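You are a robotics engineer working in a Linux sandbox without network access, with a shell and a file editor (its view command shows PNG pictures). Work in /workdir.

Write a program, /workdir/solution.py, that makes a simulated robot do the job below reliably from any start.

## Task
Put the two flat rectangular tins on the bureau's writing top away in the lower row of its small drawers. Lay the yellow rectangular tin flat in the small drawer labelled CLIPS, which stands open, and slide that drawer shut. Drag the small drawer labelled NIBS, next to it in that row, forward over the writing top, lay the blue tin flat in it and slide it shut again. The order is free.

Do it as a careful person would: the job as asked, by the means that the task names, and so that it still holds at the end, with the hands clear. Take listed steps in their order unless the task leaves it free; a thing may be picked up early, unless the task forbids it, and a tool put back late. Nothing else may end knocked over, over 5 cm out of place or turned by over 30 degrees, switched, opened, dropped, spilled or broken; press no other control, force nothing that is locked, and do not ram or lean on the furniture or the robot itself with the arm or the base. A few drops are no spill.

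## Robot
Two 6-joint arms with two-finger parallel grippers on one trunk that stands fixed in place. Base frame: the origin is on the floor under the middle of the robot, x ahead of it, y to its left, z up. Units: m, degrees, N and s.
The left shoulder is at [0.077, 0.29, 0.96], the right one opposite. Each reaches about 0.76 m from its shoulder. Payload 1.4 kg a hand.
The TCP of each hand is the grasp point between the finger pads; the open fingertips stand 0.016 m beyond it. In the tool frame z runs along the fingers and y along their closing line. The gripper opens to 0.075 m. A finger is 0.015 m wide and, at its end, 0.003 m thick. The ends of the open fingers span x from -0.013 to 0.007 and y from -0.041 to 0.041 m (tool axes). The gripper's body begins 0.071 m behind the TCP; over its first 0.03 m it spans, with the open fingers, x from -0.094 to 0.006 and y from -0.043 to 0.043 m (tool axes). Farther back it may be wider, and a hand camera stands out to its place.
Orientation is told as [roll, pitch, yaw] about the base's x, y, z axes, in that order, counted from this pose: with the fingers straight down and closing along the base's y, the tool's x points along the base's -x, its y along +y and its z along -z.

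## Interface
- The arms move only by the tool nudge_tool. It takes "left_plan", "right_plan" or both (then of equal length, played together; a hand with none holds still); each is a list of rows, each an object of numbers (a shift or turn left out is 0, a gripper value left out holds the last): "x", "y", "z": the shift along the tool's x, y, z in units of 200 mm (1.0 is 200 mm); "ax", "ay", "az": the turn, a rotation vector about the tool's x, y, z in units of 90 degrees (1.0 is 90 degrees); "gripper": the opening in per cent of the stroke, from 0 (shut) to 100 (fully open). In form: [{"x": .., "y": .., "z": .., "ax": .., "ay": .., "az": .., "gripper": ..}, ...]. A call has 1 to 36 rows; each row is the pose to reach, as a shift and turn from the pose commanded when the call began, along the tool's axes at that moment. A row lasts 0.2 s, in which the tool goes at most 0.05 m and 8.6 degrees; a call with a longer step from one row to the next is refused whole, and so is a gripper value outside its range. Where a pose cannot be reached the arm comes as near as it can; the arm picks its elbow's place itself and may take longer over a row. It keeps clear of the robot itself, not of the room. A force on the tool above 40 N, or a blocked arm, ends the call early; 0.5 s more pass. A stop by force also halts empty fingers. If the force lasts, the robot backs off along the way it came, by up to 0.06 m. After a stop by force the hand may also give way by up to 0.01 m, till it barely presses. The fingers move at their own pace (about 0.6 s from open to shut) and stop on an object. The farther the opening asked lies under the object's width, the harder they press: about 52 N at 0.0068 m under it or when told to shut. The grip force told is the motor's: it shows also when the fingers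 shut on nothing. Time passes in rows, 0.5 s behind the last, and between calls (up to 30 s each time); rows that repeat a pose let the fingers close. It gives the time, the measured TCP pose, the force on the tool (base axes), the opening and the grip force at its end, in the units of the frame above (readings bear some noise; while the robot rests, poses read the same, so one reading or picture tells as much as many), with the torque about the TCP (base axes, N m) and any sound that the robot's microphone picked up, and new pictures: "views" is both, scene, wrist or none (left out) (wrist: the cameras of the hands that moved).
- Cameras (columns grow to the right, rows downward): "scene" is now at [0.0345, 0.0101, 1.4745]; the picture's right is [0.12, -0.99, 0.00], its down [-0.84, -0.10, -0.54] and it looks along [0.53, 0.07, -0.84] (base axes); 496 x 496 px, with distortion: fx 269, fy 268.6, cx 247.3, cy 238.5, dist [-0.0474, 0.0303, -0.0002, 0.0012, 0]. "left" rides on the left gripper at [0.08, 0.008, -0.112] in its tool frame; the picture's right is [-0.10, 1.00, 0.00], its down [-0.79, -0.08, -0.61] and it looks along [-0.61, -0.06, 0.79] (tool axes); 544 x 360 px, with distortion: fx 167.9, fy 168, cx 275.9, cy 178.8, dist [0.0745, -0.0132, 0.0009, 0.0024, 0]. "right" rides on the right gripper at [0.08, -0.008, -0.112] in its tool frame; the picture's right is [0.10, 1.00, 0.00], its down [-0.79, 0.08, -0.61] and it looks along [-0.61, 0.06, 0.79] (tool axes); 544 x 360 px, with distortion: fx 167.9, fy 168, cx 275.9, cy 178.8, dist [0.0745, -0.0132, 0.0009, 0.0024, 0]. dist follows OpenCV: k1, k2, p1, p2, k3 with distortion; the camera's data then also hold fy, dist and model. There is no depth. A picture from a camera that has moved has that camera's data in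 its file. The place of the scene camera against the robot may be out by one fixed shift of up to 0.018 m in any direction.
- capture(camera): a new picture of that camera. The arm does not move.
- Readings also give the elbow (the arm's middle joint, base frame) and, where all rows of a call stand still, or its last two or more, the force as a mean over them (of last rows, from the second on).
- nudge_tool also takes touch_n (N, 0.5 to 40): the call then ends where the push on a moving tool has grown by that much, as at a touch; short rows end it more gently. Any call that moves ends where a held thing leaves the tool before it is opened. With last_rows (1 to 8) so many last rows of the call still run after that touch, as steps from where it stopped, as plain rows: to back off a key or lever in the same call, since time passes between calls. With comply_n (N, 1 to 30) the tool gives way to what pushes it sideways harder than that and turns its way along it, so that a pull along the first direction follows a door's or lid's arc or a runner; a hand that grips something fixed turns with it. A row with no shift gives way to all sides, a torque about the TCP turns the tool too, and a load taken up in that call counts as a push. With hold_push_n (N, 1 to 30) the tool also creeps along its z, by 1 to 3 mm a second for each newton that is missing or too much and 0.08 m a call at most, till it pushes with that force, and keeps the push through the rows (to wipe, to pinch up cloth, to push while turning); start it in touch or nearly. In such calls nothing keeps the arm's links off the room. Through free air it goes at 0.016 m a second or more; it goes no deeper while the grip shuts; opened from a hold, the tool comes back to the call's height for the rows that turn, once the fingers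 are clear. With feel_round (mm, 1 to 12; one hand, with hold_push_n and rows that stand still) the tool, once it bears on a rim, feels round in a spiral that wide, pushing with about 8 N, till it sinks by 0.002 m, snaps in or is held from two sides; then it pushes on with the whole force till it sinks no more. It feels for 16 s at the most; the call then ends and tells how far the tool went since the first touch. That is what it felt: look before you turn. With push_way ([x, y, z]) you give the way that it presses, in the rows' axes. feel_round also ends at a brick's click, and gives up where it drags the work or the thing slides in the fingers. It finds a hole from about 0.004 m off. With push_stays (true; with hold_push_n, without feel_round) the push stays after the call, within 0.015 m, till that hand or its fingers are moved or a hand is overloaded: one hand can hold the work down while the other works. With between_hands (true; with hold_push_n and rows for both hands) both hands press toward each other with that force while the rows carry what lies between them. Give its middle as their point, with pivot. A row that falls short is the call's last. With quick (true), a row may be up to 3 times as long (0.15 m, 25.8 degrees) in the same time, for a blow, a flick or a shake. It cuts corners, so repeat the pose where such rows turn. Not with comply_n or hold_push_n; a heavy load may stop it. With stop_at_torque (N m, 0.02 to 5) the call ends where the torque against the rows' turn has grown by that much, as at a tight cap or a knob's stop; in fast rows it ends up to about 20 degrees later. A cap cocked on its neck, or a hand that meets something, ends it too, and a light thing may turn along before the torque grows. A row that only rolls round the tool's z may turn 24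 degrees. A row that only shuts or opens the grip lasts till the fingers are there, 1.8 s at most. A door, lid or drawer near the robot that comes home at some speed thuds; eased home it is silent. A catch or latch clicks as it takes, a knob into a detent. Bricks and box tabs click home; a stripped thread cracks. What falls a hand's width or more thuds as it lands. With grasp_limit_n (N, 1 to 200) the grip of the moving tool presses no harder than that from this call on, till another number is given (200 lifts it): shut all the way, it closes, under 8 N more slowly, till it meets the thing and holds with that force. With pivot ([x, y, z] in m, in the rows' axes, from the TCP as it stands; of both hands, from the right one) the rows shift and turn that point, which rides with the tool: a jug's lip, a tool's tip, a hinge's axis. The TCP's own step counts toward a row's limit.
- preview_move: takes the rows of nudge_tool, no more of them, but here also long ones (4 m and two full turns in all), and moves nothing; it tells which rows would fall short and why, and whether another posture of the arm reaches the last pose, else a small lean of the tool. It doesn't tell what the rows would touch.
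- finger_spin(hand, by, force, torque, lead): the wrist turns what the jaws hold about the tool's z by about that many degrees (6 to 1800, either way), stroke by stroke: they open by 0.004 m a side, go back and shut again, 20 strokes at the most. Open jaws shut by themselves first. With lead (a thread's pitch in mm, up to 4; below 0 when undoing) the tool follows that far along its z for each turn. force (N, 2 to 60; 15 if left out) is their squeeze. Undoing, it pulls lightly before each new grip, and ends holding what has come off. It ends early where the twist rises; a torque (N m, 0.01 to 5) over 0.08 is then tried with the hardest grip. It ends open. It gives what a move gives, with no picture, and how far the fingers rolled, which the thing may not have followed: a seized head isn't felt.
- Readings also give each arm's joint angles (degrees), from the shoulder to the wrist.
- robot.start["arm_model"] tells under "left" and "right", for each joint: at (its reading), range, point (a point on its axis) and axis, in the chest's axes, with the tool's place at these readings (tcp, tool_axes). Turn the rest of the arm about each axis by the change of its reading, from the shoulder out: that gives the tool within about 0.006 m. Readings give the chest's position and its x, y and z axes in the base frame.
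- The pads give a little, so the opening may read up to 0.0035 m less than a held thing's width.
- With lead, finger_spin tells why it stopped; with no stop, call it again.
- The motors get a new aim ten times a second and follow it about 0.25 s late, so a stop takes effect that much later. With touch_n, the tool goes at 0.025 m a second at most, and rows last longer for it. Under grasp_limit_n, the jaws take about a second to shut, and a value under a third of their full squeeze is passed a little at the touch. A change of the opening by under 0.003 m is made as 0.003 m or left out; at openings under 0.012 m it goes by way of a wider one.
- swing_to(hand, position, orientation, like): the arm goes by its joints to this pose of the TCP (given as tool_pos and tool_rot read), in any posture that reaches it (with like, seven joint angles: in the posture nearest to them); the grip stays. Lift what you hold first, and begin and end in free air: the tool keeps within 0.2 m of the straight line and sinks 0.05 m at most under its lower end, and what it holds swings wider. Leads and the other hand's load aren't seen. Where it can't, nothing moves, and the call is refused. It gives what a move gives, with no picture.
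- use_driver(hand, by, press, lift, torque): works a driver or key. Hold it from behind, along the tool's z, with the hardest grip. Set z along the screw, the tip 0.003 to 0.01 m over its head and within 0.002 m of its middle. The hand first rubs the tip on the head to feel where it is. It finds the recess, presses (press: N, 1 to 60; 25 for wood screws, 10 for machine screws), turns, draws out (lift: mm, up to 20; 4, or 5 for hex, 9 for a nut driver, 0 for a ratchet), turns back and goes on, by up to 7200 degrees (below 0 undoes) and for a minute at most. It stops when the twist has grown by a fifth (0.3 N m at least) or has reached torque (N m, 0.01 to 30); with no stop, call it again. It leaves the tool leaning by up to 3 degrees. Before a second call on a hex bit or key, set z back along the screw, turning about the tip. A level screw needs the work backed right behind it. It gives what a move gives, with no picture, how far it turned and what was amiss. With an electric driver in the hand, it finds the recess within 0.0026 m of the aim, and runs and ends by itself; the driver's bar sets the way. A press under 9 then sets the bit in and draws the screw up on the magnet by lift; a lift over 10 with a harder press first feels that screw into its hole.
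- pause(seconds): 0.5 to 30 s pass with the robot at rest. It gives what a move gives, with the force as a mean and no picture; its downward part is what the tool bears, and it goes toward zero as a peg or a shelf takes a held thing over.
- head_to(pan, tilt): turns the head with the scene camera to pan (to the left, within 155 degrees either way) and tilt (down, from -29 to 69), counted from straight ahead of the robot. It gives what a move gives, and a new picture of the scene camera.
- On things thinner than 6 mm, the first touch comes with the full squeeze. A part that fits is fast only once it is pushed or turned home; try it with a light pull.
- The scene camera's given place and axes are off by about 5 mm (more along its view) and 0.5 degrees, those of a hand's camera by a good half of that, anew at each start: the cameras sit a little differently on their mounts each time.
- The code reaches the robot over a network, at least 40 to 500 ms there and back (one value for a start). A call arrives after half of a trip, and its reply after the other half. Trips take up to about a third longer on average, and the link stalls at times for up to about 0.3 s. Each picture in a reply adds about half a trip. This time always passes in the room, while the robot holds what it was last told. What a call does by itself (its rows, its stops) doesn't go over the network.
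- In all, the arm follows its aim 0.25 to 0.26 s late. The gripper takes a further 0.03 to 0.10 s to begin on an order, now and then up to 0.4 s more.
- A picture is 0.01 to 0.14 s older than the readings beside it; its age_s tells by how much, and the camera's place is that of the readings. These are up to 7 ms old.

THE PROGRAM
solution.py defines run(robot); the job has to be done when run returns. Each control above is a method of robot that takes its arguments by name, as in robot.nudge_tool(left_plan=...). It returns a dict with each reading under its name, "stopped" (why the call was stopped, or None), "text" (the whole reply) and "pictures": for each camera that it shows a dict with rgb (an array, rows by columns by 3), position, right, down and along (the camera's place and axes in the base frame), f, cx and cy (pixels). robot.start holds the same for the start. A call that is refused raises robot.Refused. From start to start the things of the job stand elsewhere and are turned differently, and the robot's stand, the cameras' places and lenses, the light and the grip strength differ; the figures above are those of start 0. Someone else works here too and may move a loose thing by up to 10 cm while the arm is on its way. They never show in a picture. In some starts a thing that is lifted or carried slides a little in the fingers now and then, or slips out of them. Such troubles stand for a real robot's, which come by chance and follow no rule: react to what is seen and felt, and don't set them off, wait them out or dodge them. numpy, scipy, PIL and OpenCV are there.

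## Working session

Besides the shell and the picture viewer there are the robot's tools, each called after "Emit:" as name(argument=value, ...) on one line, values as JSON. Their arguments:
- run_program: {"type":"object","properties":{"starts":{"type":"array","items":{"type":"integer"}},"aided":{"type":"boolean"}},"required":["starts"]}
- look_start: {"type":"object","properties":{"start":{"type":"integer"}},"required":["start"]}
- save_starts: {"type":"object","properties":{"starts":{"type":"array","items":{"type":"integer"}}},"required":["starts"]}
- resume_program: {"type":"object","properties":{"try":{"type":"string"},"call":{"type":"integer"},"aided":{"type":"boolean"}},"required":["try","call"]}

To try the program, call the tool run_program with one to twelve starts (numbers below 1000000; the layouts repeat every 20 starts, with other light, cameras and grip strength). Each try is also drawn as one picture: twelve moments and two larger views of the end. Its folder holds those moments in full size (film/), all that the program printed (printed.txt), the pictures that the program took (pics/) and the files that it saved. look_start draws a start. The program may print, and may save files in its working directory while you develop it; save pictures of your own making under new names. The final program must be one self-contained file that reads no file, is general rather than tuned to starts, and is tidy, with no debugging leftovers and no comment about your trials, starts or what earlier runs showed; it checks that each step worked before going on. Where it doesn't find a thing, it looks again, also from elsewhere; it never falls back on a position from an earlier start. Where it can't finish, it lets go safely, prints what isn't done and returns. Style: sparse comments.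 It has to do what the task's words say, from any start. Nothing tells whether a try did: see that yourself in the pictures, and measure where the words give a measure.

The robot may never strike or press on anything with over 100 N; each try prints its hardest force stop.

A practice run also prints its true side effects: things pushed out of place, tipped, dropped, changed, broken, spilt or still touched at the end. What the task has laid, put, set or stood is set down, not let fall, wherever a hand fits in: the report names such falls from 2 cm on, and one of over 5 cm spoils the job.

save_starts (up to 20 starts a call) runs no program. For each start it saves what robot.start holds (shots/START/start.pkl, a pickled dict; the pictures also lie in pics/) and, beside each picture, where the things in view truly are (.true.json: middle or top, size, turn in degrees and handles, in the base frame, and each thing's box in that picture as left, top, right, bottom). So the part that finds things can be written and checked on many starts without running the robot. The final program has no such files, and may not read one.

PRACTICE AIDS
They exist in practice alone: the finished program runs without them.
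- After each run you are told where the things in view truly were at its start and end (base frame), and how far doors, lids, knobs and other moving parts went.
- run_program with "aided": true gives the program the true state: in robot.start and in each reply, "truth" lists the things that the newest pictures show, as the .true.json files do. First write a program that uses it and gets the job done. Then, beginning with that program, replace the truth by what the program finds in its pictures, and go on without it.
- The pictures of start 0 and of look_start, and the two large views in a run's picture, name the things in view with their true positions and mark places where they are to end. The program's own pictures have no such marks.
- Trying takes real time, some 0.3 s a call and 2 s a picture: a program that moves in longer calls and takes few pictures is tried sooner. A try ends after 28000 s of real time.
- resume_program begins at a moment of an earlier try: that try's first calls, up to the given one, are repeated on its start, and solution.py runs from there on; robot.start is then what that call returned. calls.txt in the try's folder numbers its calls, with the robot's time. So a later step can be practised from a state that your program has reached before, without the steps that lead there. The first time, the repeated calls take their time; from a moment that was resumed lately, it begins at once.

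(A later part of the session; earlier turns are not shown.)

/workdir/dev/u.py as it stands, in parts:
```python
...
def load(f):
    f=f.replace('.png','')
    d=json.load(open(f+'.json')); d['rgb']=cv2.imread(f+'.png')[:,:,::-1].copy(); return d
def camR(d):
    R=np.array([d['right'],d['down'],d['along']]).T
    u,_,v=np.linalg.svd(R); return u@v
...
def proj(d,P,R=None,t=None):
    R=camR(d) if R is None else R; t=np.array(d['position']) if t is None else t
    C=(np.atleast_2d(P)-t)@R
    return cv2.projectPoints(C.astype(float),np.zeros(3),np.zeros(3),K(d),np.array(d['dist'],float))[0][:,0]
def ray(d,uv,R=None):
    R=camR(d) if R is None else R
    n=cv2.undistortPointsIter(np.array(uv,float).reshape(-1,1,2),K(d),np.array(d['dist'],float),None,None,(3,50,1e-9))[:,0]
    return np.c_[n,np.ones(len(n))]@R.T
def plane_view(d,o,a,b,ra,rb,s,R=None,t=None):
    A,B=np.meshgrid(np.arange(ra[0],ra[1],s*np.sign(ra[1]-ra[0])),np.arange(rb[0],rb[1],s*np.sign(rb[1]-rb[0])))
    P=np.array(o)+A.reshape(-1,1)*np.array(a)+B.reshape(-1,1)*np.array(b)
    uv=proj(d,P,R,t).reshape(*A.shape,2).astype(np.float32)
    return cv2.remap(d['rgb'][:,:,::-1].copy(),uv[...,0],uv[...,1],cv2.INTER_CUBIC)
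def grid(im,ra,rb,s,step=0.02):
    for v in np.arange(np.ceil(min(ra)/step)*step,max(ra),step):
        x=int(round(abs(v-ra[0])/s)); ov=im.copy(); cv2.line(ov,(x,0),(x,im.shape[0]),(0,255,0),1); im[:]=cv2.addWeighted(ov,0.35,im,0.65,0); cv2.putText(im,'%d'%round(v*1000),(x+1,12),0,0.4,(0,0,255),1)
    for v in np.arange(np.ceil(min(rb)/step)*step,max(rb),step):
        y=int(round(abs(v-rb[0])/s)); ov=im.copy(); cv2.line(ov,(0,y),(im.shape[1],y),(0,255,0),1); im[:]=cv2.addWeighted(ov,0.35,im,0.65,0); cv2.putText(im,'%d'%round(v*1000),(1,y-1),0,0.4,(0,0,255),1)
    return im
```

View /workdir/v.png

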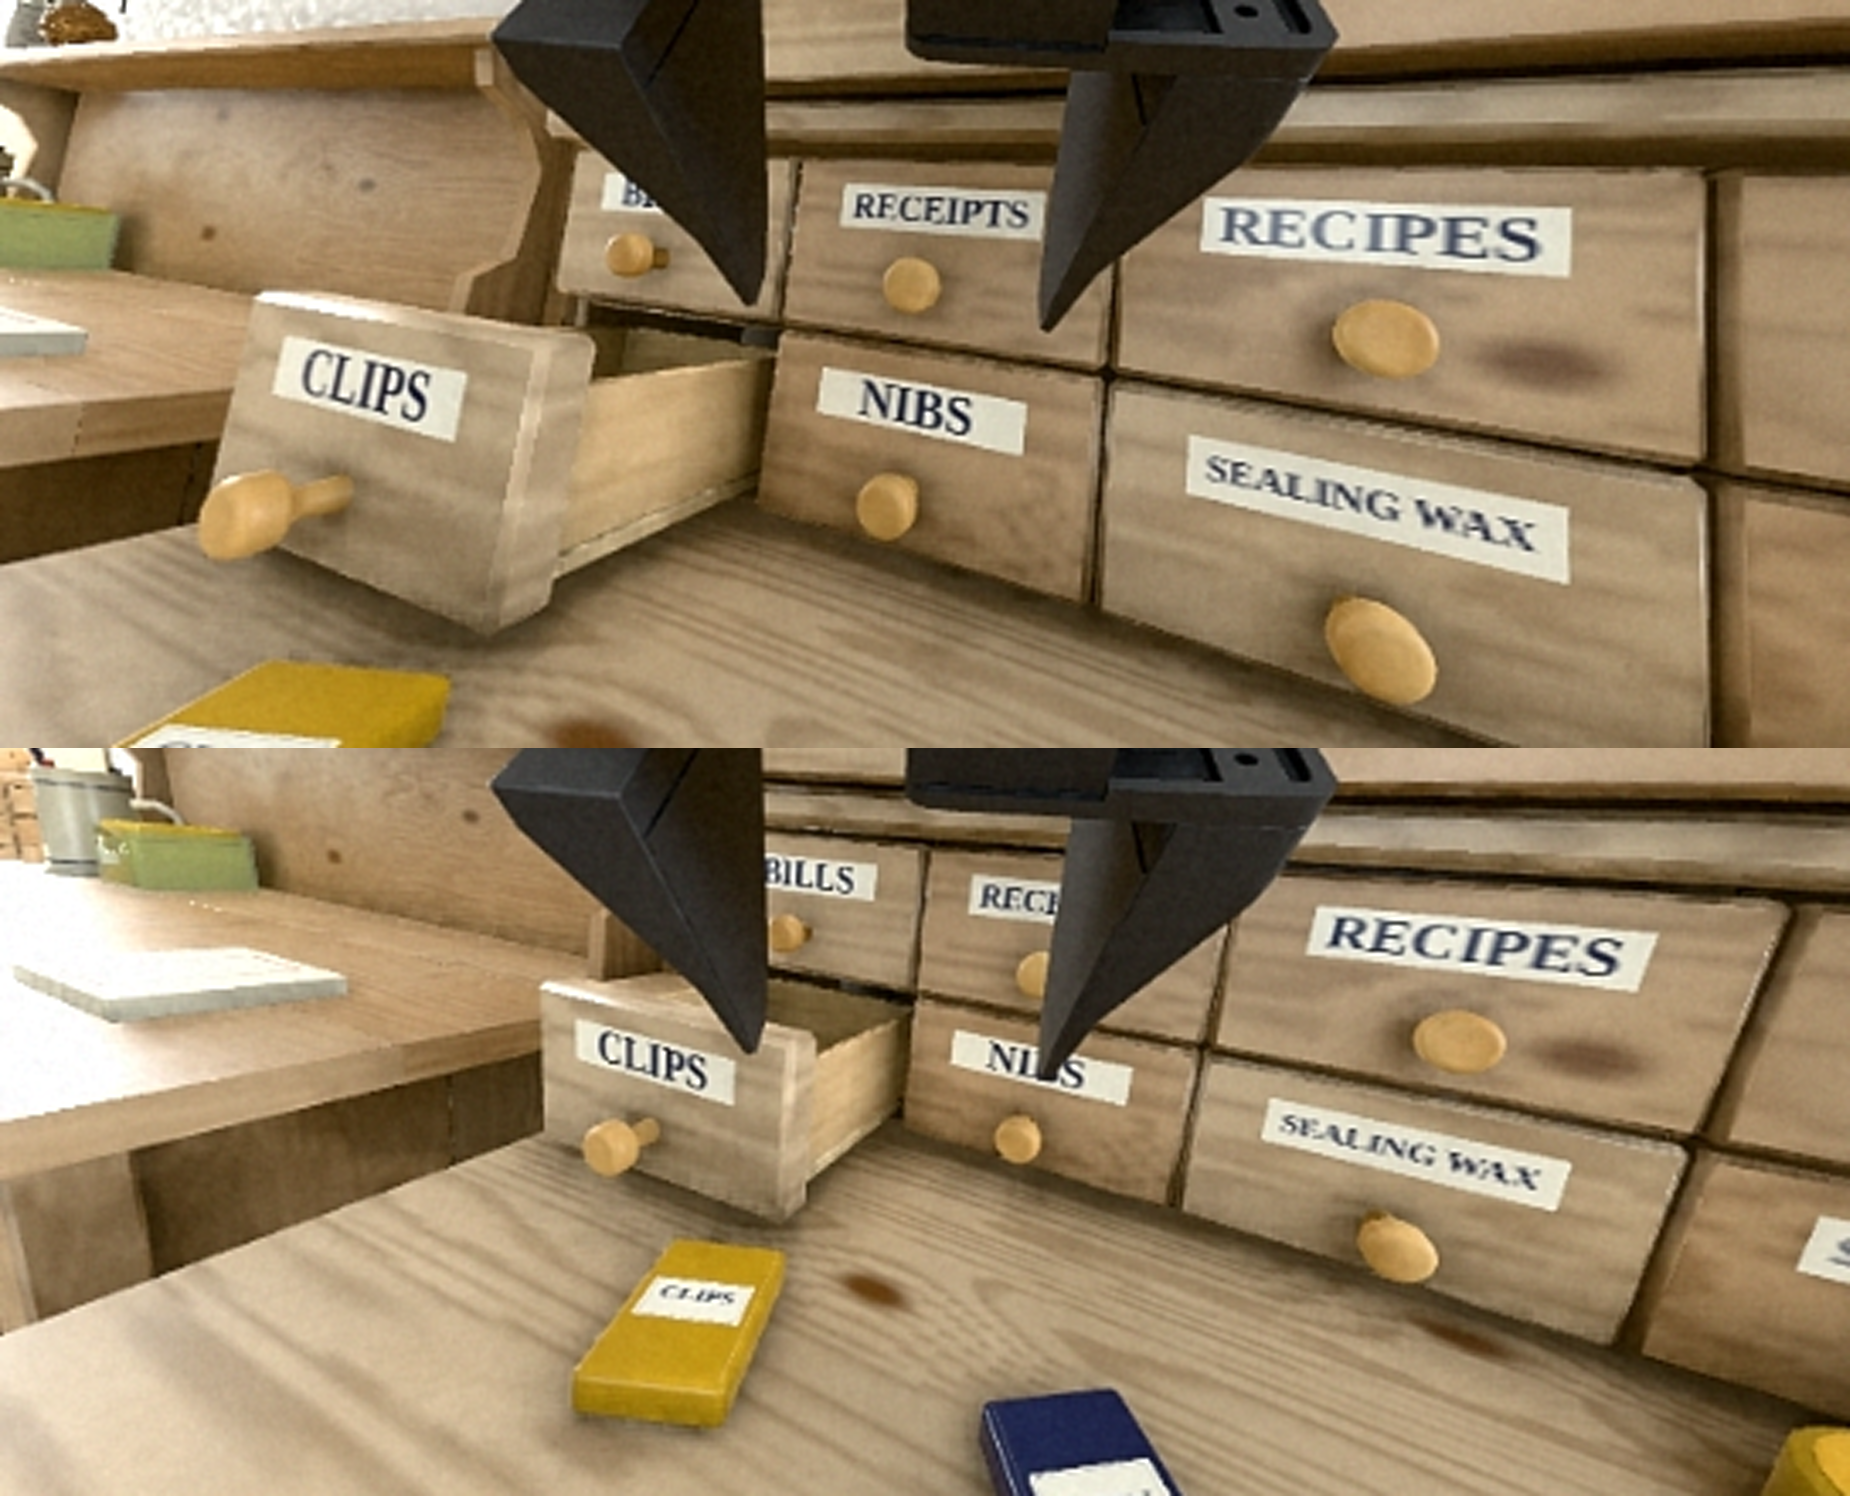

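```bash
cd /workdir/dev; cat > g3.py <<'E'
from u import *
from scipy.optimize import least_squares
P='../runs/003_start0/pics/'
def px(X,Y,off): return (543-((X+.5)/3.4-.5), 359-((Y-off+.5)/3.4-.5+110))
D={'CLIPS':(-.112,.15,0),'NIBS':(0,0,0),'SEAL':(0,-.15,0),'BILLS':(0,.15,.085),'RECEIPTS':(0,0,.085),'RECIPES':(0,-.15,.085)}
obs={'011_right':(0,[('CLIPS','TL',284,336),('CLIPS','TR',467,374),('CLIPS','BR',454,442),('CLIPS','BL',273,395),('NIBS','TL',823,367),('NIBS','TR',1027,403),('NIBS','BR',1022,455),('NIBS','BL',818,411),('RECEIPTS','TL',845,184),('RECEIPTS','BL',841,227),('RECIPES','TL',1205,197),('RECIPES','TR',1572,207),('RECIPES','BR',1570,277),('RECIPES','BL',1200,248),('SEAL','TL',1190,435),('SEAL','TR',1568,510),('SEAL','BR',1568,583),('SEAL','BL',1185,492),('NIBS','K',885,508),('RECEIPTS','K',911,286),('RECIPES','K',1388,339),('SEAL','K',1385,653),('CLIPS','K',226,520),('BILLS','K',624,255)]),
'010_right':(748,[('CLIPS','TL',578,1020),('CLIPS','TR',734,1058),('CLIPS','BR',732,1104),('CLIPS','BL',576,1058),('NIBS','TL',955,1031),('NIBS','TR',1133,1067),('NIBS','BR',1127,1106),('NIBS','BL',950,1066),('RECIPES','TL',1317,906),('RECIPES','TR',1658,933),('RECIPES','BR',1637,992),('RECIPES','BL',1307,953),('SEAL','TL',1270,1098),('SEAL','TR',1572,1163),('SEAL','BR',1558,1212),('SEAL','BL',1260,1138),('BILLS','TR',877,865),('BILLS','BR',874,901),('RECEIPTS','TL',973,877),('RECEIPTS','BL',969,914),('NIBS','K',1016,1140),('RECIPES','K',1462,1041),('SEAL','K',1400,1251),('CLIPS','K',604,1150)])}
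ims={k:load(P+k) for k in obs}
O=np.array([0.76,-0.064,0])
def pt(n,c,m):
    w,h,zl,kx=m
    if c=='K': return np.array(D[n])+[kx,0,.806]
    return np.array(D[n])+[0,w/2*(1 if c[1]=='L' else -1),zl+h/2*(1 if c[0]=='T' else -1)]
def cam(k,v): return Rot.from_rotvec(v[:3]).as_matrix()@camR(ims[k]), np.array(ims[k]['position'])-O+v[3:]
def res(v):
    r=[]
    for i,(k,(off,ob)) in enumerate(obs.items()):
        R,t=cam(k,v[4+6*i:10+6*i])
        r.append((proj(ims[k],np.array([pt(n,c,v[:4]) for n,c,_,_ in ob]),R,t)-np.array([px(X,Y,off) for _,_,X,Y in ob])).ravel())
    return np.concatenate(r)
s=least_squares(res,np.r_[.085,.02,.835,-.025,np.zeros(12)])
print(s.x[:4],np.std(s.fun),np.degrees(s.x[4:7]),s.x[7:10],np.degrees(s.x[10:13]),s.x[13:16])
C={k:cam(k,s.x[4+6*i:10+6*i]) for i,k in enumerate(obs)}
R,t=C['010_right']; d=ray(ims['010_right'],[px(*p,748) for p in [(674,1240),(786,1250),(726,1397),(572,1378)]],R)
Q=t+d*((.789-t[2])/d[:,2])[:,None]; print(Q,Q.mean(0),np.linalg.norm(Q-np.roll(Q,1,0),axis=1))
k='011_right'; R,t=C[k]; d=ims[k]; s_=0.0003
a=grid(plane_view(d,[0,0,0],[0,1,0],[0,0,1],(.24,-.24),(1.0,.76),s_,R,t),(.24,-.24),(1.0,.76),s_,.01*2)
s_=0.00025
b=grid(plane_view(d,[-.112,0,0],[0,1,0],[0,0,1],(.24,.06),(.9,.76),s_,R,t),(.24,.06),(.9,.76),s_,.01)
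c=grid(plane_view(d,[0,.077,0],[1,0,0],[0,0,1],(-.16,.06),(.9,.76),s_,R,t),(-.16,.06),(.9,.76),s_,.01)
bc=np.hstack([b,c]); W=min(a.shape[1],bc.shape[1])
cv2.imwrite('../v.png',np.vstack([a[:,:W],bc[:,:W]]))
pickle.dump(C,open('cams.pkl','wb'))
E
python3 g3.py
```

```text
[ 0.0929703   0.01979817  0.83964102 -0.0227928 ] 0.33322996614609607 [-1.23522343 -1.29426947 -0.99561572] [-0.01058879  0.00125911  0.0021303 ] [-1.23944616 -1.89939985 -0.4054182 ] [-0.00911897 -0.00175384  0.0008715 ]
[[-0.14602858  0.0988697   0.789     ]
 [-0.12985735  0.06007019  0.789     ]
 [-0.18582449  0.0378671   0.789     ]
 [-0.20032346  0.07768529  0.789     ]] [-0.16550847  0.06862307  0.789     ] [0.05828133 0.04203464 0.06021044 0.0423758 ]
```

View /workdir/v.png

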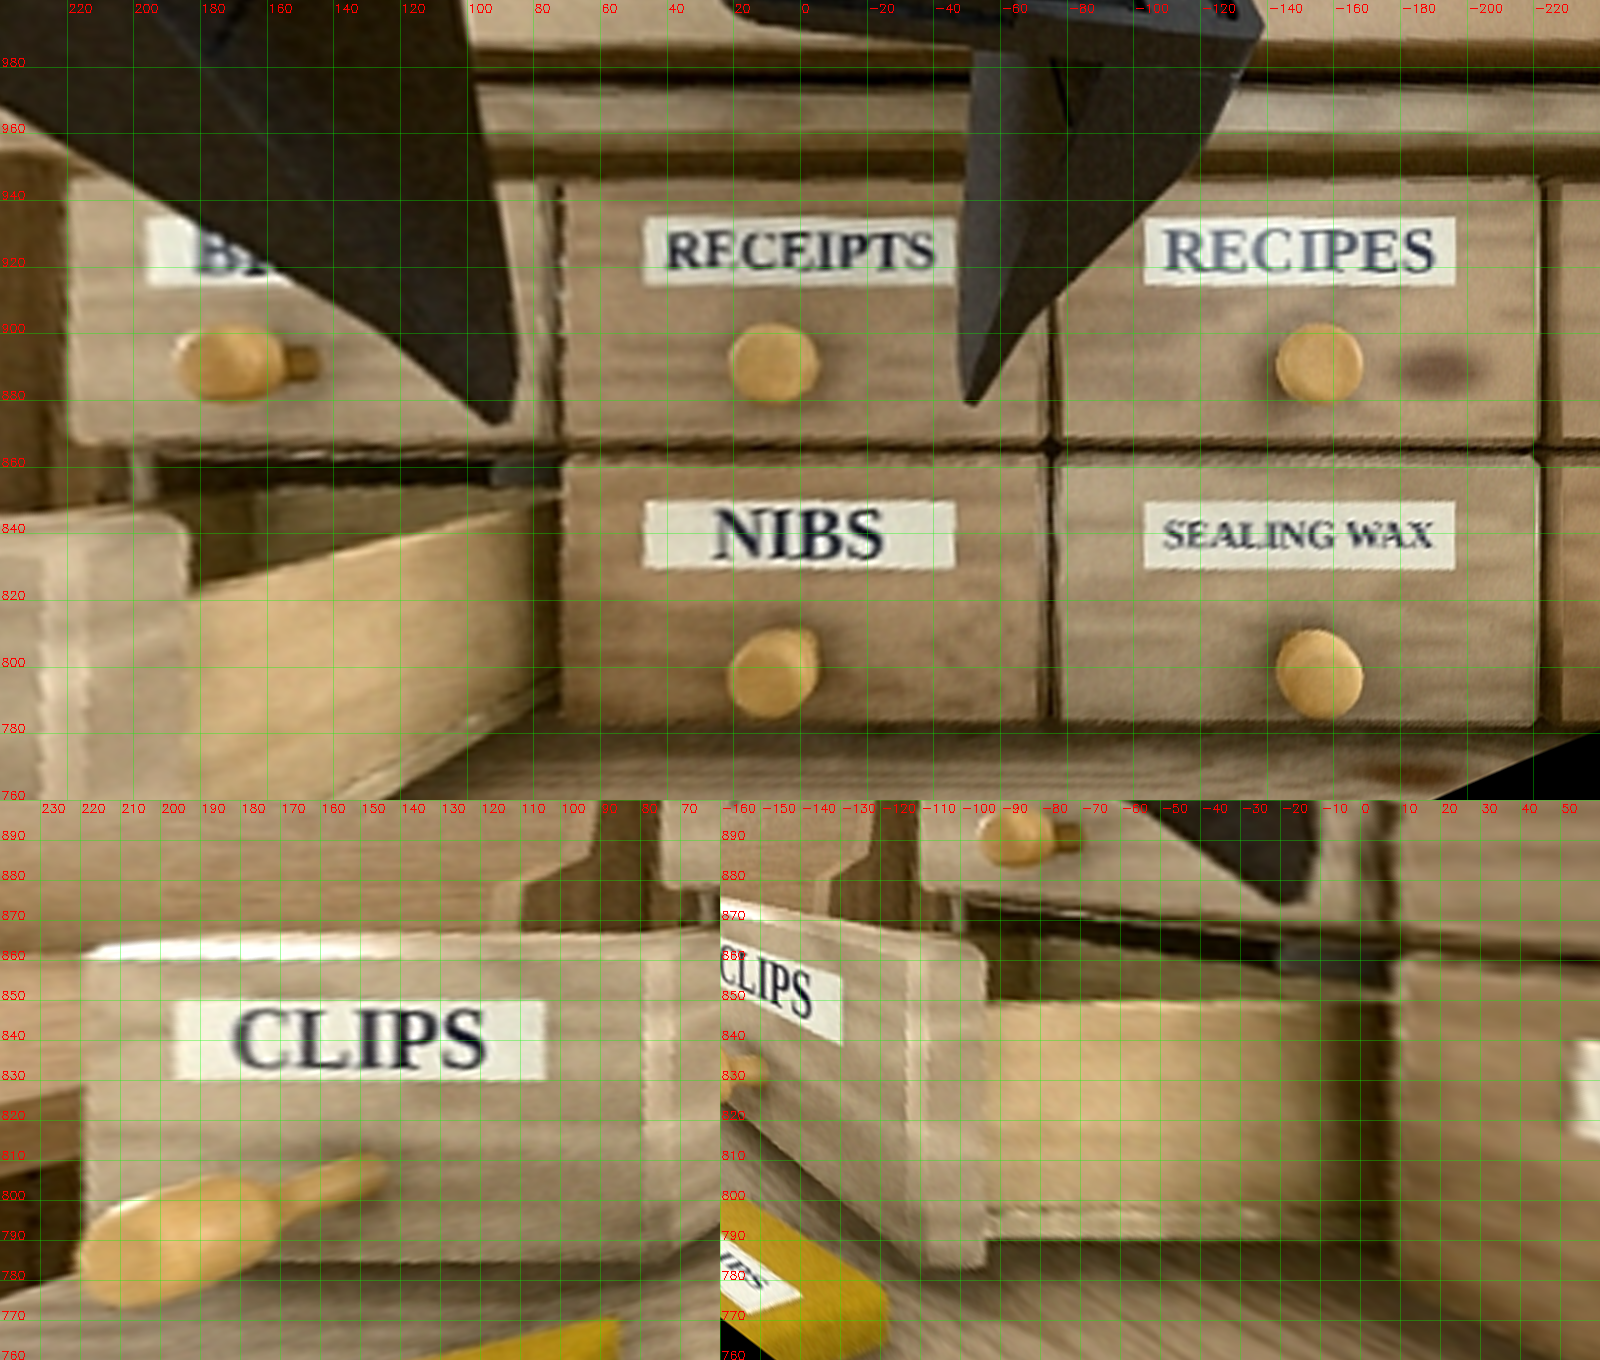

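```bash
cd /workdir/dev; cat > k1.py <<'E'
from u import *
for s in [0,1,7,9]:
  d=pickle.load(open(f'../shots/{s}/start.pkl','rb'))
  for h in ['left','right']:
    m=d['arm_model'][h]; P=np.array(m['point']); A=np.array(m['axis']); R=np.array(m['tool_axes']).T; tcp=np.array(m['tcp'])
    W=P[6]+A[6]*((P[5]-P[6])@A[6])
    print(s,h,P[0],np.linalg.norm(P[1,:2]-P[0,:2]).round(4),P[1,2],np.linalg.norm(P[3]-P[1]).round(4),np.linalg.norm(P[4]-P[3]).round(4),np.linalg.norm(W-P[4]).round(4),(R.T@(W-tcp)).round(4), np.degrees(np.arccos((P[3]-P[1])[2]/np.linalg.norm(P[3]-P[1])))-m['at'][1], np.degrees(np.arccos((P[4]-P[3])[2]/np.linalg.norm(P[4]-P[3])))-m['at'][1]-m['at'][3], (R.T@(W-P[4])).round(4))
E
python3 k1.py
```

```text
0 left [ 0.06    0.3    -0.0409] 0.02 0.0 0.264 0.2523 0.074 [-0.044  -0.     -0.1663] -0.018739274585330534 -13.765703650235622 [-0.0001  0.0001  0.074 ]
0 right [ 0.06   -0.3    -0.0409] 0.0199 0.0 0.264 0.2522 0.074 [-0.044  -0.     -0.1663] 0.009745336669151783 -13.753854810225889 [-0.0003 -0.0005  0.074 ]
1 left [ 0.06    0.3    -0.0409] 0.02 0.0 0.264 0.2522 0.074 [-0.044  -0.     -0.1663] 0.008539653596322694 -13.77698512707066 [ 0.0003 -0.0004  0.074 ]
1 right [ 0.06   -0.3    -0.0409] 0.02 0.0 0.264 0.2522 0.074 [-0.0441 -0.     -0.1663] -0.0027098949957640173 -13.756421660456141 [ 0.0003 -0.0005  0.074 ]
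7 left [ 0.06    0.3    -0.0409] 0.02 0.0 0.264 0.2522 0.0739 [-0.0441 -0.     -0.1663] -0.0038458962752230264 -13.761106753162835 [-0.0001 -0.0005  0.0739]
7 right [ 0.06   -0.3    -0.0409] 0.02 0.0 0.264 0.2523 0.074 [-4.410e-02 -1.000e-04 -1.663e-01] 0.5545208744188002 -13.7456236741765 [-0.0002  0.0004  0.074 ]
9 left [ 0.06    0.3    -0.0409] 0.02 0.0 0.264 0.2522 0.074 [-0.044   0.     -0.1663] 0.0028657255888973054 -13.765127286542452 [-0.0005 -0.0005  0.074 ]
9 right [ 0.06   -0.3    -0.0409] 0.02 0.0 0.264 0.2522 0.074 [-0.0441 -0.     -0.1663] -0.0011377294331857968 -13.761623659850216 [0.0001 0.0001 0.074 ]
```

```bash
cd /workdir/dev; cat > geo.py <<'E'
import numpy as np, json, pickle
from scipy.spatial.transform import Rotation as Rot
R0=np.diag([-1.,1.,-1.])
def ik(side,p,R):
    W=p+R@np.array([-0.044,0,-0.1663])
    base=np.array([0.06,0.3*side,0.96]); v=W-base
    az=np.arctan2(v[...,1],v[...,0]); o=np.zeros_like(az)
    e=np.stack([np.cos(az),np.sin(az),o],-1); n=np.stack([-np.sin(az),np.cos(az),o],-1); ez=np.array([0,0,1.])
    z=R[...,2]
    pitch=np.arctan2((z*e).sum(-1),z[...,2])%(2*np.pi)
    u=np.sin(pitch)[...,None]*e+np.cos(pitch)[...,None]*ez
    J4=W-0.074*u
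    r=((J4-base)*e).sum(-1)-0.02; h=J4[...,2]-0.96; D=np.hypot(r,h)
    a,b=0.264,0.2522
    bend=np.arccos(np.clip((D*D-a*a-b*b)/(2*a*b),-1,1))
    j2=np.arctan2(r,h)-np.arctan2(b*np.sin(bend),a+b*np.cos(bend))
    j3=bend+np.radians(13.76); j4=pitch-j2-j3
    j5=np.pi/2+side*np.arcsin(np.clip((z*n).sum(-1),-1,1))
    a5=np.cross(u,n)
    j6=np.arctan2((np.cross(a5,-R[...,0])*z).sum(-1),(-R[...,0]*a5).sum(-1))*-side
    q=np.degrees(np.stack([-side*az,j2,j3,j4,j5,j6],-1))
    el=base+e*(0.02+a*np.sin(j2))[...,None]+ez*(a*np.cos(j2))[...,None]
    return q,D,dict(W=W,J4=J4,el=el,a5=a5,u=u)
def hand_points(gap):
    pts=[]
    zs=np.array([.016,.008,0,-.007,-.017,-.027,-.034,-.04,-.045,-.049,-.055,-.063,-.071])
    back=np.interp(-zs,[-.016,.007,.027,.04,.049,.055],[-.006,-.024,-.043,-.058,-.077,-.094])
    th=np.interp(-zs,[-.016,.055],[.003,.027])
    for z,b,t in zip(zs,back,th):
        for x in ([.007,b] if z>-.06 else np.linspace(.007,b,8)):
            for y in (gap/2,gap/2+t): pts+=[(x,y,z),(x,-y,z)]
    for z in (-.062,-.09):
        for x in np.linspace(.006,-.094,11):
            for y in np.linspace(-.043,.043,7): pts.append((x,y,z))
    pts=[p+(0,) for p in pts]
    pts+=[(-.044,0,z,.03) for z in (-.11,-.13,-.15,-.17)]+[(-.084,0,-.1,.013)]
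    pts+=[(x,0,-.117,.006) for x in np.arange(-.01,.08,.012)]+[(.085,0,-.117,.019)]
    return np.array(pts)
def boxes(clips,nibs):
    B=[(-.29,.25,-.41,.26,0,.775),(0,.25,-.38,.23,.865,.96),(-.022,.25,-.39,.24,.955,1.7),(-.052,0,-.13,-.02,1.04,1.076),(0,.25,-.38,-.075,.775,.87)]
    for y in (.15,0,-.15): B.append((-.026,0,y-.011,y+.011,.88,.902))
    B.append((-.026,0,-.161,-.139,.795,.817))
    for y,s in ((.15,clips),(0,nibs)):
        B+=[(-s,-s+.018,y-.073,y+.073,.783,.8645),(-s-.026,-s,y-.011,y+.011,.795,.817),(-s,-s+.15,y-.07,y-.062,.785,.85),(-s,-s+.15,y+.062,y+.07,.785,.85),(-s,-s+.15,y-.07,y+.07,.785,.794)]
    return np.array(B)
def sdf(P,B):
    c=(B[:,0::2]+B[:,1::2])/2; h=(B[:,1::2]-B[:,0::2])/2
    q=np.abs(P[...,None,:]-c)-h
    return np.linalg.norm(np.maximum(q,0),axis=-1)+np.minimum(q.max(-1),0)
def Rz(a): return Rot.from_euler('z',a,degrees=True).as_matrix()
def tool(th,yaw,roll=0): return Rz(yaw)@Rot.from_euler('y',-th,degrees=True).as_matrix()@R0@Rz(roll)
def layouts():
    L=[]
    for i in range(20):
        T={}
        for c in ['scene','left','right']:
            for t in json.load(open(f'/workdir/shots/{i}/pics/000_{c}.true.json'))['things']: T[t['name']]=t
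        ax=-np.array(T['nibs drawer']['axis']); yaw=np.degrees(np.arctan2(ax[1],ax[0])); Rb=Rz(yaw)
        O=np.array(T['nibs drawer']['handles'][0])+Rb[:,0]*0.021; O[2]=0
        tins={k:(Rb.T@(np.array(T[n]['centre'])-O),T[n]['yaw']-yaw) for k,n in (('y','paper clip tin'),('b','nib tin'),('p','polishing block'),('w','beeswax tin')) if n in T}
        L.append(dict(O=O,yaw=yaw,Rb=Rb,tins=tins))
    return L
def clear(L,side,p,R,gap,B):
    H=hand_points(gap); P=p+H[:,:3]@R.T
    q,D,J=ik(side,L['O']+L['Rb']@p,L['Rb']@R)
    A=(np.array([J['W']+.06*J['a5'],J['J4'],J['J4']+.04*J['a5']])-L['O'])@L['Rb']
    d=np.r_[sdf(P,B).min(1)-H[:,3],sdf(A,B).min(1)-np.array([.042,.045,.04])]
    return d,q,D
if __name__=='__main__':
    d=pickle.load(open('../shots/1/start.pkl','rb'))
    for h,s in(('left',1),('right',-1)):
        print(ik(s,np.array(d[h+'_tool_pos']),Rot.from_euler('xyz',d[h+'_tool_rot'],degrees=True).as_matrix()@R0)[0].round(1),d[h+'_joint angles'])
    print(ik(1,np.array([0.6028,0.1999,0.8697]),tool(44.7,-44.8))[0].round(1),[4.7, 42.6, 0.0, 78.9, 21.4, 63.0, -30.9])
    print(ik(-1,np.array([0.4488,-0.2,0.9518]),tool(19.8,.4))[0].round(1),[14.7, 19.9, 0.0, 87.2, 53.5, 94.3, 13.6])
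    for i,L in enumerate(layouts()):
        s=''
        for k in 'yb':
            p,a=L['tins'][k]; w=L['O']+L['Rb']@p
            ds=[np.hypot(w[0]-.06,w[1]-.3*sd) for sd in(1,-1)]
            azs=[np.degrees(np.arctan2(w[1]-.3*sd,w[0]-.06))-L['yaw'] for sd in (1,-1)]
            s+=f' | {k} {p[0]:.3f} {p[1]:.3f} long {(a+180)%180-90:4.0f} dL {ds[0]:.2f} az {azs[0]:4.0f} dR {ds[1]:.2f} az {azs[1]:4.0f}'
        print(i,L['O'][:2].round(3),round(L['yaw']),s)
E
python3 geo.py
cat > k2.py <<'E'
from geo import *
from scipy.optimize import minimize
Ls=layouts()
seen=set()
for i,L in enumerate(Ls):
    key=(tuple(L['O'].round(2)),round(L['yaw']))
    if key in seen: continue
    seen.add(key)
    for name,y0,B in (('clips',.15,boxes(.112,0)),('nibs',0,boxes(0,.112))):
      for side in (1,-1):
        w=L['O']+L['Rb']@np.array([-.05,y0,0])
        if np.hypot(w[0]-.06,w[1]-.3*side)>.77: continue
        best=None
        for th in (35,55):
          for yw in (-70,-20,20,70):
            def con(v):
                d,q,D=clear(L,side,v[:3]/100,tool(v[3]*10,v[4]*10),.052,B)
                return np.r_[(d-.005)*100,(.508-D)*100,(82-abs(q[3]))/10,(112-abs(q[5]))/10,(80-abs(q[4]-90))/10]
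            r=minimize(lambda v:v[2],[-5,y0*100,85,th/10,yw/10],method='SLSQP',bounds=[(-7,0),(y0*100-4,y0*100+4),(81,90),(-4,8),(-12,12)],constraints=dict(type='ineq',fun=con),options=dict(maxiter=40))
            if con(r.x).min()>-0.05 and (best is None or r.x[2]<best[2]-.05): best=r.x
        print(i,name,side,None if best is None else (best*[10,10,10,10,10]-[0,y0*1000,0,0,0]).round())
E
time python3 k2.py
```

```text
[49.8 28.2 74.8 76.7 90.4 49.7] [49.8, 28.2, 0.0, 74.9, 76.6, 90.4, 49.7]
[-28.   12.7  83.5  83.7  89.6 -27.8] [-28.0, 12.7, 0.0, 83.5, 83.7, 89.6, -27.8]
[  4.7  42.6  78.8  21.4  63.1 -30.9] [4.7, 42.6, 0.0, 78.9, 21.4, 63.0, -30.9]
[15.  20.1 87.  53.7 94.9 13.7] [14.7, 19.9, 0.0, 87.2, 53.5, 94.3, 13.6]
0 [ 0.765 -0.064] 0  | y -0.164 0.071 long   20 dL 0.62 az  -28 dR 0.62 az   30 | b -0.162 -0.059 long   37 dL 0.69 az  -38 dR 0.57 az   18
1 [ 0.461 -0.622] -45  | y -0.256 0.175 long   13 dL 0.71 az  -16 dR 0.34 az   42 | b -0.201 -0.017 long  -31 dL 0.83 az  -28 dR 0.31 az    7
2 [ 0.765 -0.264] 0  | y -0.233 0.188 long  -18 dL 0.60 az  -39 dR 0.52 az   25 | b -0.153 0.021 long  -60 dL 0.77 az  -45 dR 0.55 az    6
3 [ 0.765 -0.064] 0  | y -0.252 0.197 long  -48 dL 0.48 az  -20 dR 0.63 az   44 | b -0.249 0.077 long  -25 dL 0.54 az  -32 dR 0.55 az   34
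4 [ 0.765 -0.064] 0  | y -0.164 0.134 long  -13 dL 0.59 az  -23 dR 0.66 az   34 | b -0.189 -0.027 long  -85 dL 0.65 az  -37 dR 0.56 az   22
5 [ 0.715 -0.114] 0  | y -0.224 0.201 long  -51 dL 0.48 az  -26 dR 0.58 az   42 | b -0.167 0.067 long  -66 dL 0.60 az  -35 dR 0.55 az   27
6 [ 0.425 -0.586] -45  | y -0.233 0.215 long  -18 dL 0.67 az  -13 dR 0.35 az   50 | b -0.235 -0.039 long   76 dL 0.77 az  -32 dR 0.23 az    4
7 [ 0.567 -0.586] -45  | y -0.228 0.217 long   87 dL 0.76 az   -4 dR 0.50 az   48 | b -0.215 0.038 long   75 dL 0.80 az  -17 dR 0.40 az   29
8 [ 0.536 -0.565] -90  | y -0.159 0.036 long   16 dL 0.87 az   36 dR 0.52 az   78 | b -0.243 0.002 long  -65 dL 0.78 az   38 dR 0.48 az   87
9 [ 0.715 -0.014] 0  | y -0.247 0.212 long   52 dL 0.42 az  -14 dR 0.64 az   51 | b -0.162 0.091 long    4 dL 0.54 az  -24 dR 0.62 az   37
10 [ 0.765 -0.064] 0  | y -0.253 0.152 long  -88 dL 0.50 az  -25 dR 0.60 az   41 | b -0.217 0.023 long  -17 dL 0.60 az  -35 dR 0.55 az   28
11 [0.715 0.086] 0  | y -0.259 0.150 long   -4 dL 0.40 az   -9 dR 0.67 az   54 | b -0.176 -0.029 long  -12 dL 0.54 az  -27 dR 0.60 az   37
12 [ 0.765 -0.164] 0  | y -0.185 0.162 long  -46 dL 0.60 az  -30 dR 0.60 az   30 | b -0.250 -0.030 long   69 dL 0.67 az  -47 dR 0.47 az   13
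13 [ 0.765 -0.064] 0  | y -0.200 0.175 long   24 dL 0.54 az  -21 dR 0.65 az   39 | b -0.174 0.078 long   59 dL 0.60 az  -28 dR 0.62 az   31
14 [ 0.765 -0.264] 0  | y -0.236 0.156 long  -44 dL 0.62 az  -41 dR 0.51 az   22 | b -0.144 0.083 long  -80 dL 0.74 az  -41 dR 0.57 az   12
15 [0.765 0.036] 0  | y -0.159 0.212 long  -16 dL 0.55 az   -5 dR 0.77 az   45 | b -0.220 0.007 long    4 dL 0.55 az  -28 dR 0.59 az   35
16 [ 0.765 -0.064] 0  | y -0.233 0.108 long    2 dL 0.54 az  -28 dR 0.58 az   36 | b -0.212 0.030 long  -34 dL 0.60 az  -34 dR 0.56 az   28
17 [ 0.765 -0.064] 0  | y -0.191 0.185 long  -28 dL 0.54 az  -19 dR 0.66 az   39 | b -0.238 0.025 long   20 dL 0.58 az  -36 dR 0.53 az   29
18 [ 0.765 -0.064] 0  | y -0.207 0.141 long   69 dL 0.55 az  -24 dR 0.62 az   37 | b -0.218 -0.020 long  -64 dL 0.62 az  -38 dR 0.53 az   24
19 [ 0.536 -0.465] -90  | y -0.166 0.158 long   15 dL 0.87 az   47 dR 0.63 az   90 | b -0.190 0.058 long   27 dL 0.78 az   43 dR 0.53 az   93
0 clips 1 [-45.  15. 844.  55.   0.]
0 clips -1 [-56. -38. 867.  70.  24.]
0 nibs 1 [-48.  33. 864.  69. -21.]
0 nibs -1 [-52. -18. 850.  55.   1.]
1 clips -1 [-44.   1. 818.  39.   0.]
1 nibs -1 [-48.   8. 824.  38.  -2.]
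2 clips -1 [-46. -14. 841.  52.  -0.]
2 nibs -1 [-39.  -3. 826.  46.  -0.]
5 clips 1 [-43.  11. 833.  48.  -0.]
5 clips -1 [-45. -16. 850.  55.  10.]
5 nibs 1 [-34.  25. 859.  68. -24.]
5 nibs -1 [-40.  -2. 820.  41.  -0.]
6 clips -1 [-44.   3. 818.  39.   0.]
6 nibs -1 [-50.   9. 824.  37.  -0.]
7 clips -1 None
7 nibs -1 [-44.   7. 819.  39.   0.]
8 clips -1 [-34. -19. 855.  65.  17.]
8 nibs -1 None
9 clips 1 [-44.  -7. 819.  39.  -0.]
9 clips -1 [-33. -32. 862.  72.  27.]
9 nibs 1 [-48.  16. 847.  52.  -7.]
9 nibs -1 [-39. -10. 836.  52.   3.]
11 clips 1 [-30.   3. 815.  49.   1.]
11 nibs 1 None
11 nibs -1 [-33. -19. 855.  65.  18.]
12 clips 1 [-31.  20. 857.  70. -13.]
12 clips -1 [-39. -19. 854.  63.   9.]
12 nibs -1 [-65. -20. 850.  43.   0.]
15 clips 1 [-29.   4. 818.  51.   0.]
15 nibs 1 [-47.  19. 852.  59.  -6.]
15 nibs -1 [-44. -26. 861.  68.  17.]
19 clips -1 [-49. -24. 858.  58.  21.]
19 nibs -1 [-52.   3. 822.  35.  -0.]
real	0m14.715s
user	0m29.271s
sys	0m0.020s
```

```bash
cd /workdir; cat > solution.py <<'E'
import os, sys, time, pickle
sys.path.insert(0,'/workdir/dev')
import numpy as np
from geo import *
def rot(rpy): return Rot.from_euler('xyz',rpy,degrees=True).as_matrix()@R0
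def run(robot):
    st={'r':robot.start}; log=[]
    cmd={h:(np.array(robot.start[h+'_tool_pos']),rot(robot.start[h+'_tool_rot'])) for h in('left','right')}
    def go(h,p,Rb,step=0.02,hold=0,**k):
        p0,Ra=cmd[h]; p=np.array(p,float)
        d=Ra.T@(p-p0); w=Rot.from_matrix(Ra.T@Rb).as_rotvec(degrees=True)
        n=int(max(np.linalg.norm(d)/step,np.linalg.norm(w)/(step*250)))+1
        rows=[dict(zip(['x','y','z','ax','ay','az'],map(float,np.r_[d/0.2,w/90]*(i+1)/n))) for i in range(n)]
        rows+=[rows[-1]]*hold
        r=robot.nudge_tool(**{h+'_plan':rows},**k); st['r']=r; cmd[h]=(p,Rb)
        q=ik(1 if h=='left' else -1,p,Rb)[0]; qm=np.delete(r[h+'_joint angles'],2)
        log.append((h,p,Rb,{a:b for a,b in r.items() if a!='pictures'}))
        np.set_printoptions(suppress=True,linewidth=200)
        print('d',((p-p0)*1000).round(),'err',((r[h+'_tool_pos']-p)*1000).round(1),'dq',(qm-q).round(1),'F',r[h+'_contact_force'],r['stopped'],r['clock'])
    h='right'; R=tool(55,10); p=np.array([.69,-.1,.93])
    go(h,[.5,-.15,.95],tool(35,10))
    go(h,p,R); go(h,p,R,hold=4); go(h,p,R,hold=4)
    for ax,seq in ((2,[-4,-4,-4,-4,-4,4,4,4,4,4,4,-12,12]),(0,[-4,-4,-4,-4,4,4,4,4]),(1,[4,4,4,4,-4,-4,-4,-4])):
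        for s in seq:
            p=p+np.eye(3)[ax]*s/1000; go(h,p,R)
    print('slow/fast')
    for step in (0.004,0.01,0.03):
        go(h,p+[-.03,0,.04],R,step); go(h,p,R,step)
    go(h,[.5,-.2,.95],tool(15,10))
    p=np.array([.52,-.2,.86]);R=tool(15,10)
    go(h,p,R)
    for ax,seq in ((2,[-4,-4,-4,4,4,4,4]),(0,[-4,-4,-4,4,4,4,4]),(1,[4,4,4,-4,-4,-4,-4])):
        for s in seq:
            p=p+np.eye(3)[ax]*s/1000; go(h,p,R)
    print('touch')
    go(h,[.52,-.2,.82],R)
    go(h,[.52,-.2,.77],R,step=0.004,touch_n=5); print(st['r']['text'][:900])
    cmd[h]=(np.array(st['r'][h+'_tool_pos']),rot(st['r'][h+'_tool_rot']))
    go(h,cmd[h][0]+[0,0,.05],cmd[h][1])
    go(h,[.52,-.2,.82],R)
    pickle.dump(log,open('log.pkl','wb'))
E
```

```text
(no output)
```

Emit:
run_program(starts=[0])

```text
start 0: the program ran to its end; ended at 96 s after 66 calls; force stops 0; side effects: none; picture: runs/005_start0/film.png
truly, at the start (base frame, m): paper clip tin middle [0.601, 0.007, 0.782], turned -70.0 degrees; clips drawer middle [0.708, 0.086, 0.812], slid to 0.112 (shut 0.0, open 0.112); nibs drawer middle [0.82, -0.064, 0.812], slid to 0.0 (shut 0.0, open 0.112); nib tin middle [0.603, -0.123, 0.782], turned 127.0 degrees; polishing block middle [0.541, -0.33, 0.792], turned -80.0 degrees
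truly, at the end (base frame, m): paper clip tin middle [0.601, 0.007, 0.782], turned -70.0 degrees; clips drawer middle [0.708, 0.086, 0.812], slid to 0.112 (shut 0.0, open 0.112); nibs drawer middle [0.82, -0.064, 0.812], slid to 0.0 (shut 0.0, open 0.112); nib tin middle [0.603, -0.123, 0.782], turned 127.0 degrees; polishing block middle [0.541, -0.33, 0.792], turned -80.0 degrees; beeswax tin middle [0.696, -0.33, 0.787], turned -90.0 degrees; top bureau drawer middle [0.657, -0.14, 0.648], slid to 0.0 (shut 0.0, open 0.304); sealing wax drawer middle [0.82, -0.214, 0.812], slid to 0.0 (shut 0.0, open 0.112); recipes drawer middle [0.82, -0.214, 0.897], slid to 0.0 (shut 0.0, open 0.112); receipts drawer middle [0.82, -0.064, 0.897], slid to 0.0 (shut 0.0, open 0.112); spare keys drawer middle [0.82, -0.364, 0.812], slid to 0.0 (shut 0.0, open 0.112); coins drawer middle [0.82, -0.364, 0.897], slid to 0.0 (shut 0.0, open 0.112); middle bureau drawer middle [0.654, -0.14, 0.454], slid to 0.0 (shut 0.0, open 0.304); soups tin middle [0.85, -0.072, 1.051], turned -85.0 degrees; bread tin middle [0.852, -0.334, 1.051], turned -103.0 degrees; bills drawer middle [0.82, 0.086, 0.897], slid to 0.0 (shut 0.0, open 0.112)
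truly, parts that move: clips drawer slides from 0 (shut) to 112 (open) mm: 112 at the start, 112 to 112 on the way, 112 at the end; nibs drawer slides from 0 (shut) to 112 (open) mm: 0 at the start, 0 to 0 on the way, 0 at the end; recipes drawer slides from 0 (shut) to 112 (open) mm: 0 at the start, 0 to 0 on the way, 0 at the end; receipts drawer slides from 0 (shut) to 112 (open) mm: 0 at the start, 0 to 0 on the way, 0 at the end; top bureau drawer slides from 0 (shut) to 304 (open) mm: 0 at the start, 0 to 0 on the way, 0 at the end; sealing wax drawer slides from 0 (shut) to 112 (open) mm: 0 at the start, 0 to 0 on the way, 0 at the end; coins drawer slides from 0 (shut) to 112 (open) mm: 0 at the start, 0 to 0 on the way, 0 at the end; bills drawer slides from 0 (shut) to 112 (open) mm: 0 at the start, 0 to 0 on the way, 0 at the end
, -0.9, -1.7] None 76.5
d [4. 0. 0.] err [-0.3 -0.7  3.5] dq [ 0.  -0.7  0.3 -0.1  0.4  0.3] F [-6.0, -0.1, 0.3] None 77.6
d [4. 0. 0.] err [-1.2 -0.3  3.1] dq [ 0.1 -0.8  0.6 -0.1  0.4  0.4] F [-7.0, -1.9, 0.0] None 78.8
d [4. 0. 0.] err [-2.3  0.5  3.1] dq [ 0.2 -1.   1.  -0.2  0.4  0.5] F [-11.3, -1.3, -1.0] None 80.0
d [0. 4. 0.] err [-0.2 -1.1  3.7] dq [-0.  -0.6  0.3 -0.   0.4  0.2] F [0.5, 0.4, 0.0] None 81.2
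d [0. 4. 0.] err [-0.4 -4.5  3.6] dq [-0.4 -0.7  0.5 -0.   0.3 -0.2] F [-5.6, -2.2, -0.1] None 82.3
d [0. 4. 0.] err [ 0.7 -4.2  3.6] dq [-0.5 -0.5  0.1  0.2  0.2 -0.4] F [-6.9, -2.8, -0.7] None 83.5
d [ 0. -4.  0.] err [ 1.2 -2.3  3.9] dq [-0.2 -0.2 -0.4  0.4  0.2  0.1] F [-7.1, -0.6, -0.5] None 84.8
d [ 0. -4.  0.] err [0.5 0.7 3. ] dq [ 0.2 -0.1 -0.6  0.5  0.3  0.4] F [2.5, 1.5, 1.4] None 85.9
d [ 0. -4.  0.] err [-0.2  0.1  0.8] dq [ 0.1  0.1 -0.4  0.5  0.4  0.5] F [7.9, 3.0, -0.5] None 87.1
d [ 0. -4.  0.] err [-0.6 -0.3 -0.7] dq [ 0.1  0.3 -0.5  0.5  0.4  0.4] F [4.3, 1.8, 0.6] None 88.3
touch
d [ -4.   4. -44.] err [ 2.  -2.1  5.9] dq [-0.2 -0.6 -0.5  0.6  0.3 -0.1] F [0.2, -0.5, 2.0] None 89.8
d [  0.   0. -50.] err [ 1.4 -2.1 23.4] dq [-0.2 -2.1 -1.9  4.   0.3 -0.1] F [-2.3, -0.7, -0.5] stopped in row 11 (right hand): the force on the tool changed by as much as was asked; the commanded pose now lies on the row's line, as far along as the tool got 93.0
clock: 93.0
left_tool_pos: [0.3052, 0.1342, 0.9538]
left_tool_rot: [-0.1, 0.1, 0.0]
left_contact_force: [0.2, -0.5, 0.0]
left_torque: [0.01, 0.02, -0.03]
left_finger_gap: 0.075
left_gripper_force: 0.1
left_joint angles: [29.7, 13.7, 0.0, 95.2, 71.2, 89.8, 29.7]
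left_elbow: [0.1322, 0.2589, 1.216]
right_tool_pos: [0.5214, -0.2021, 0.7934]
right_tool_rot: [-0.3, -14.9, 9.9]
right_contact_force: [-2.3, -0.7, -0.5]
right_torque: [0.01, -0.01, -0.01]
right_finger_gap: 0.075
right_gripper_force: 0.1
right_joint angles: [12.1, 49.0, 0.0, 77.3, 38.8, 90.9, 2.1]
right_elbow: [0.2741, -0.254, 1.1332]
right joints allow a turn about the tool's z of: [120.0, -120.0]
chest position: [0.0, -0.0, 0.96]
chest axes: [[1.0, 0.0, 0.0], [0.0, 1.0, 0.0], [0.0, 0.0, 1.0]]
head pan, tilt: [7.2, 57.4]
stopped in row 11 (right hand): the force on the tool changed by as much as was asked; the commanded pose now l
d [ 0.  0. 50.] err [-5.5 -0.2 -9. ] dq [ 0.1  0.   2.  -1.3  0.   0.1] F [-0.6, -1.3, -3.9] None 94.6
d [ -1.   2. -23.] err [0.  0.2 4.7] dq [ 0.1 -1.2  1.  -0.6  0.2  0.1] F [0.8, -1.0, 1.9] None 96.0
```

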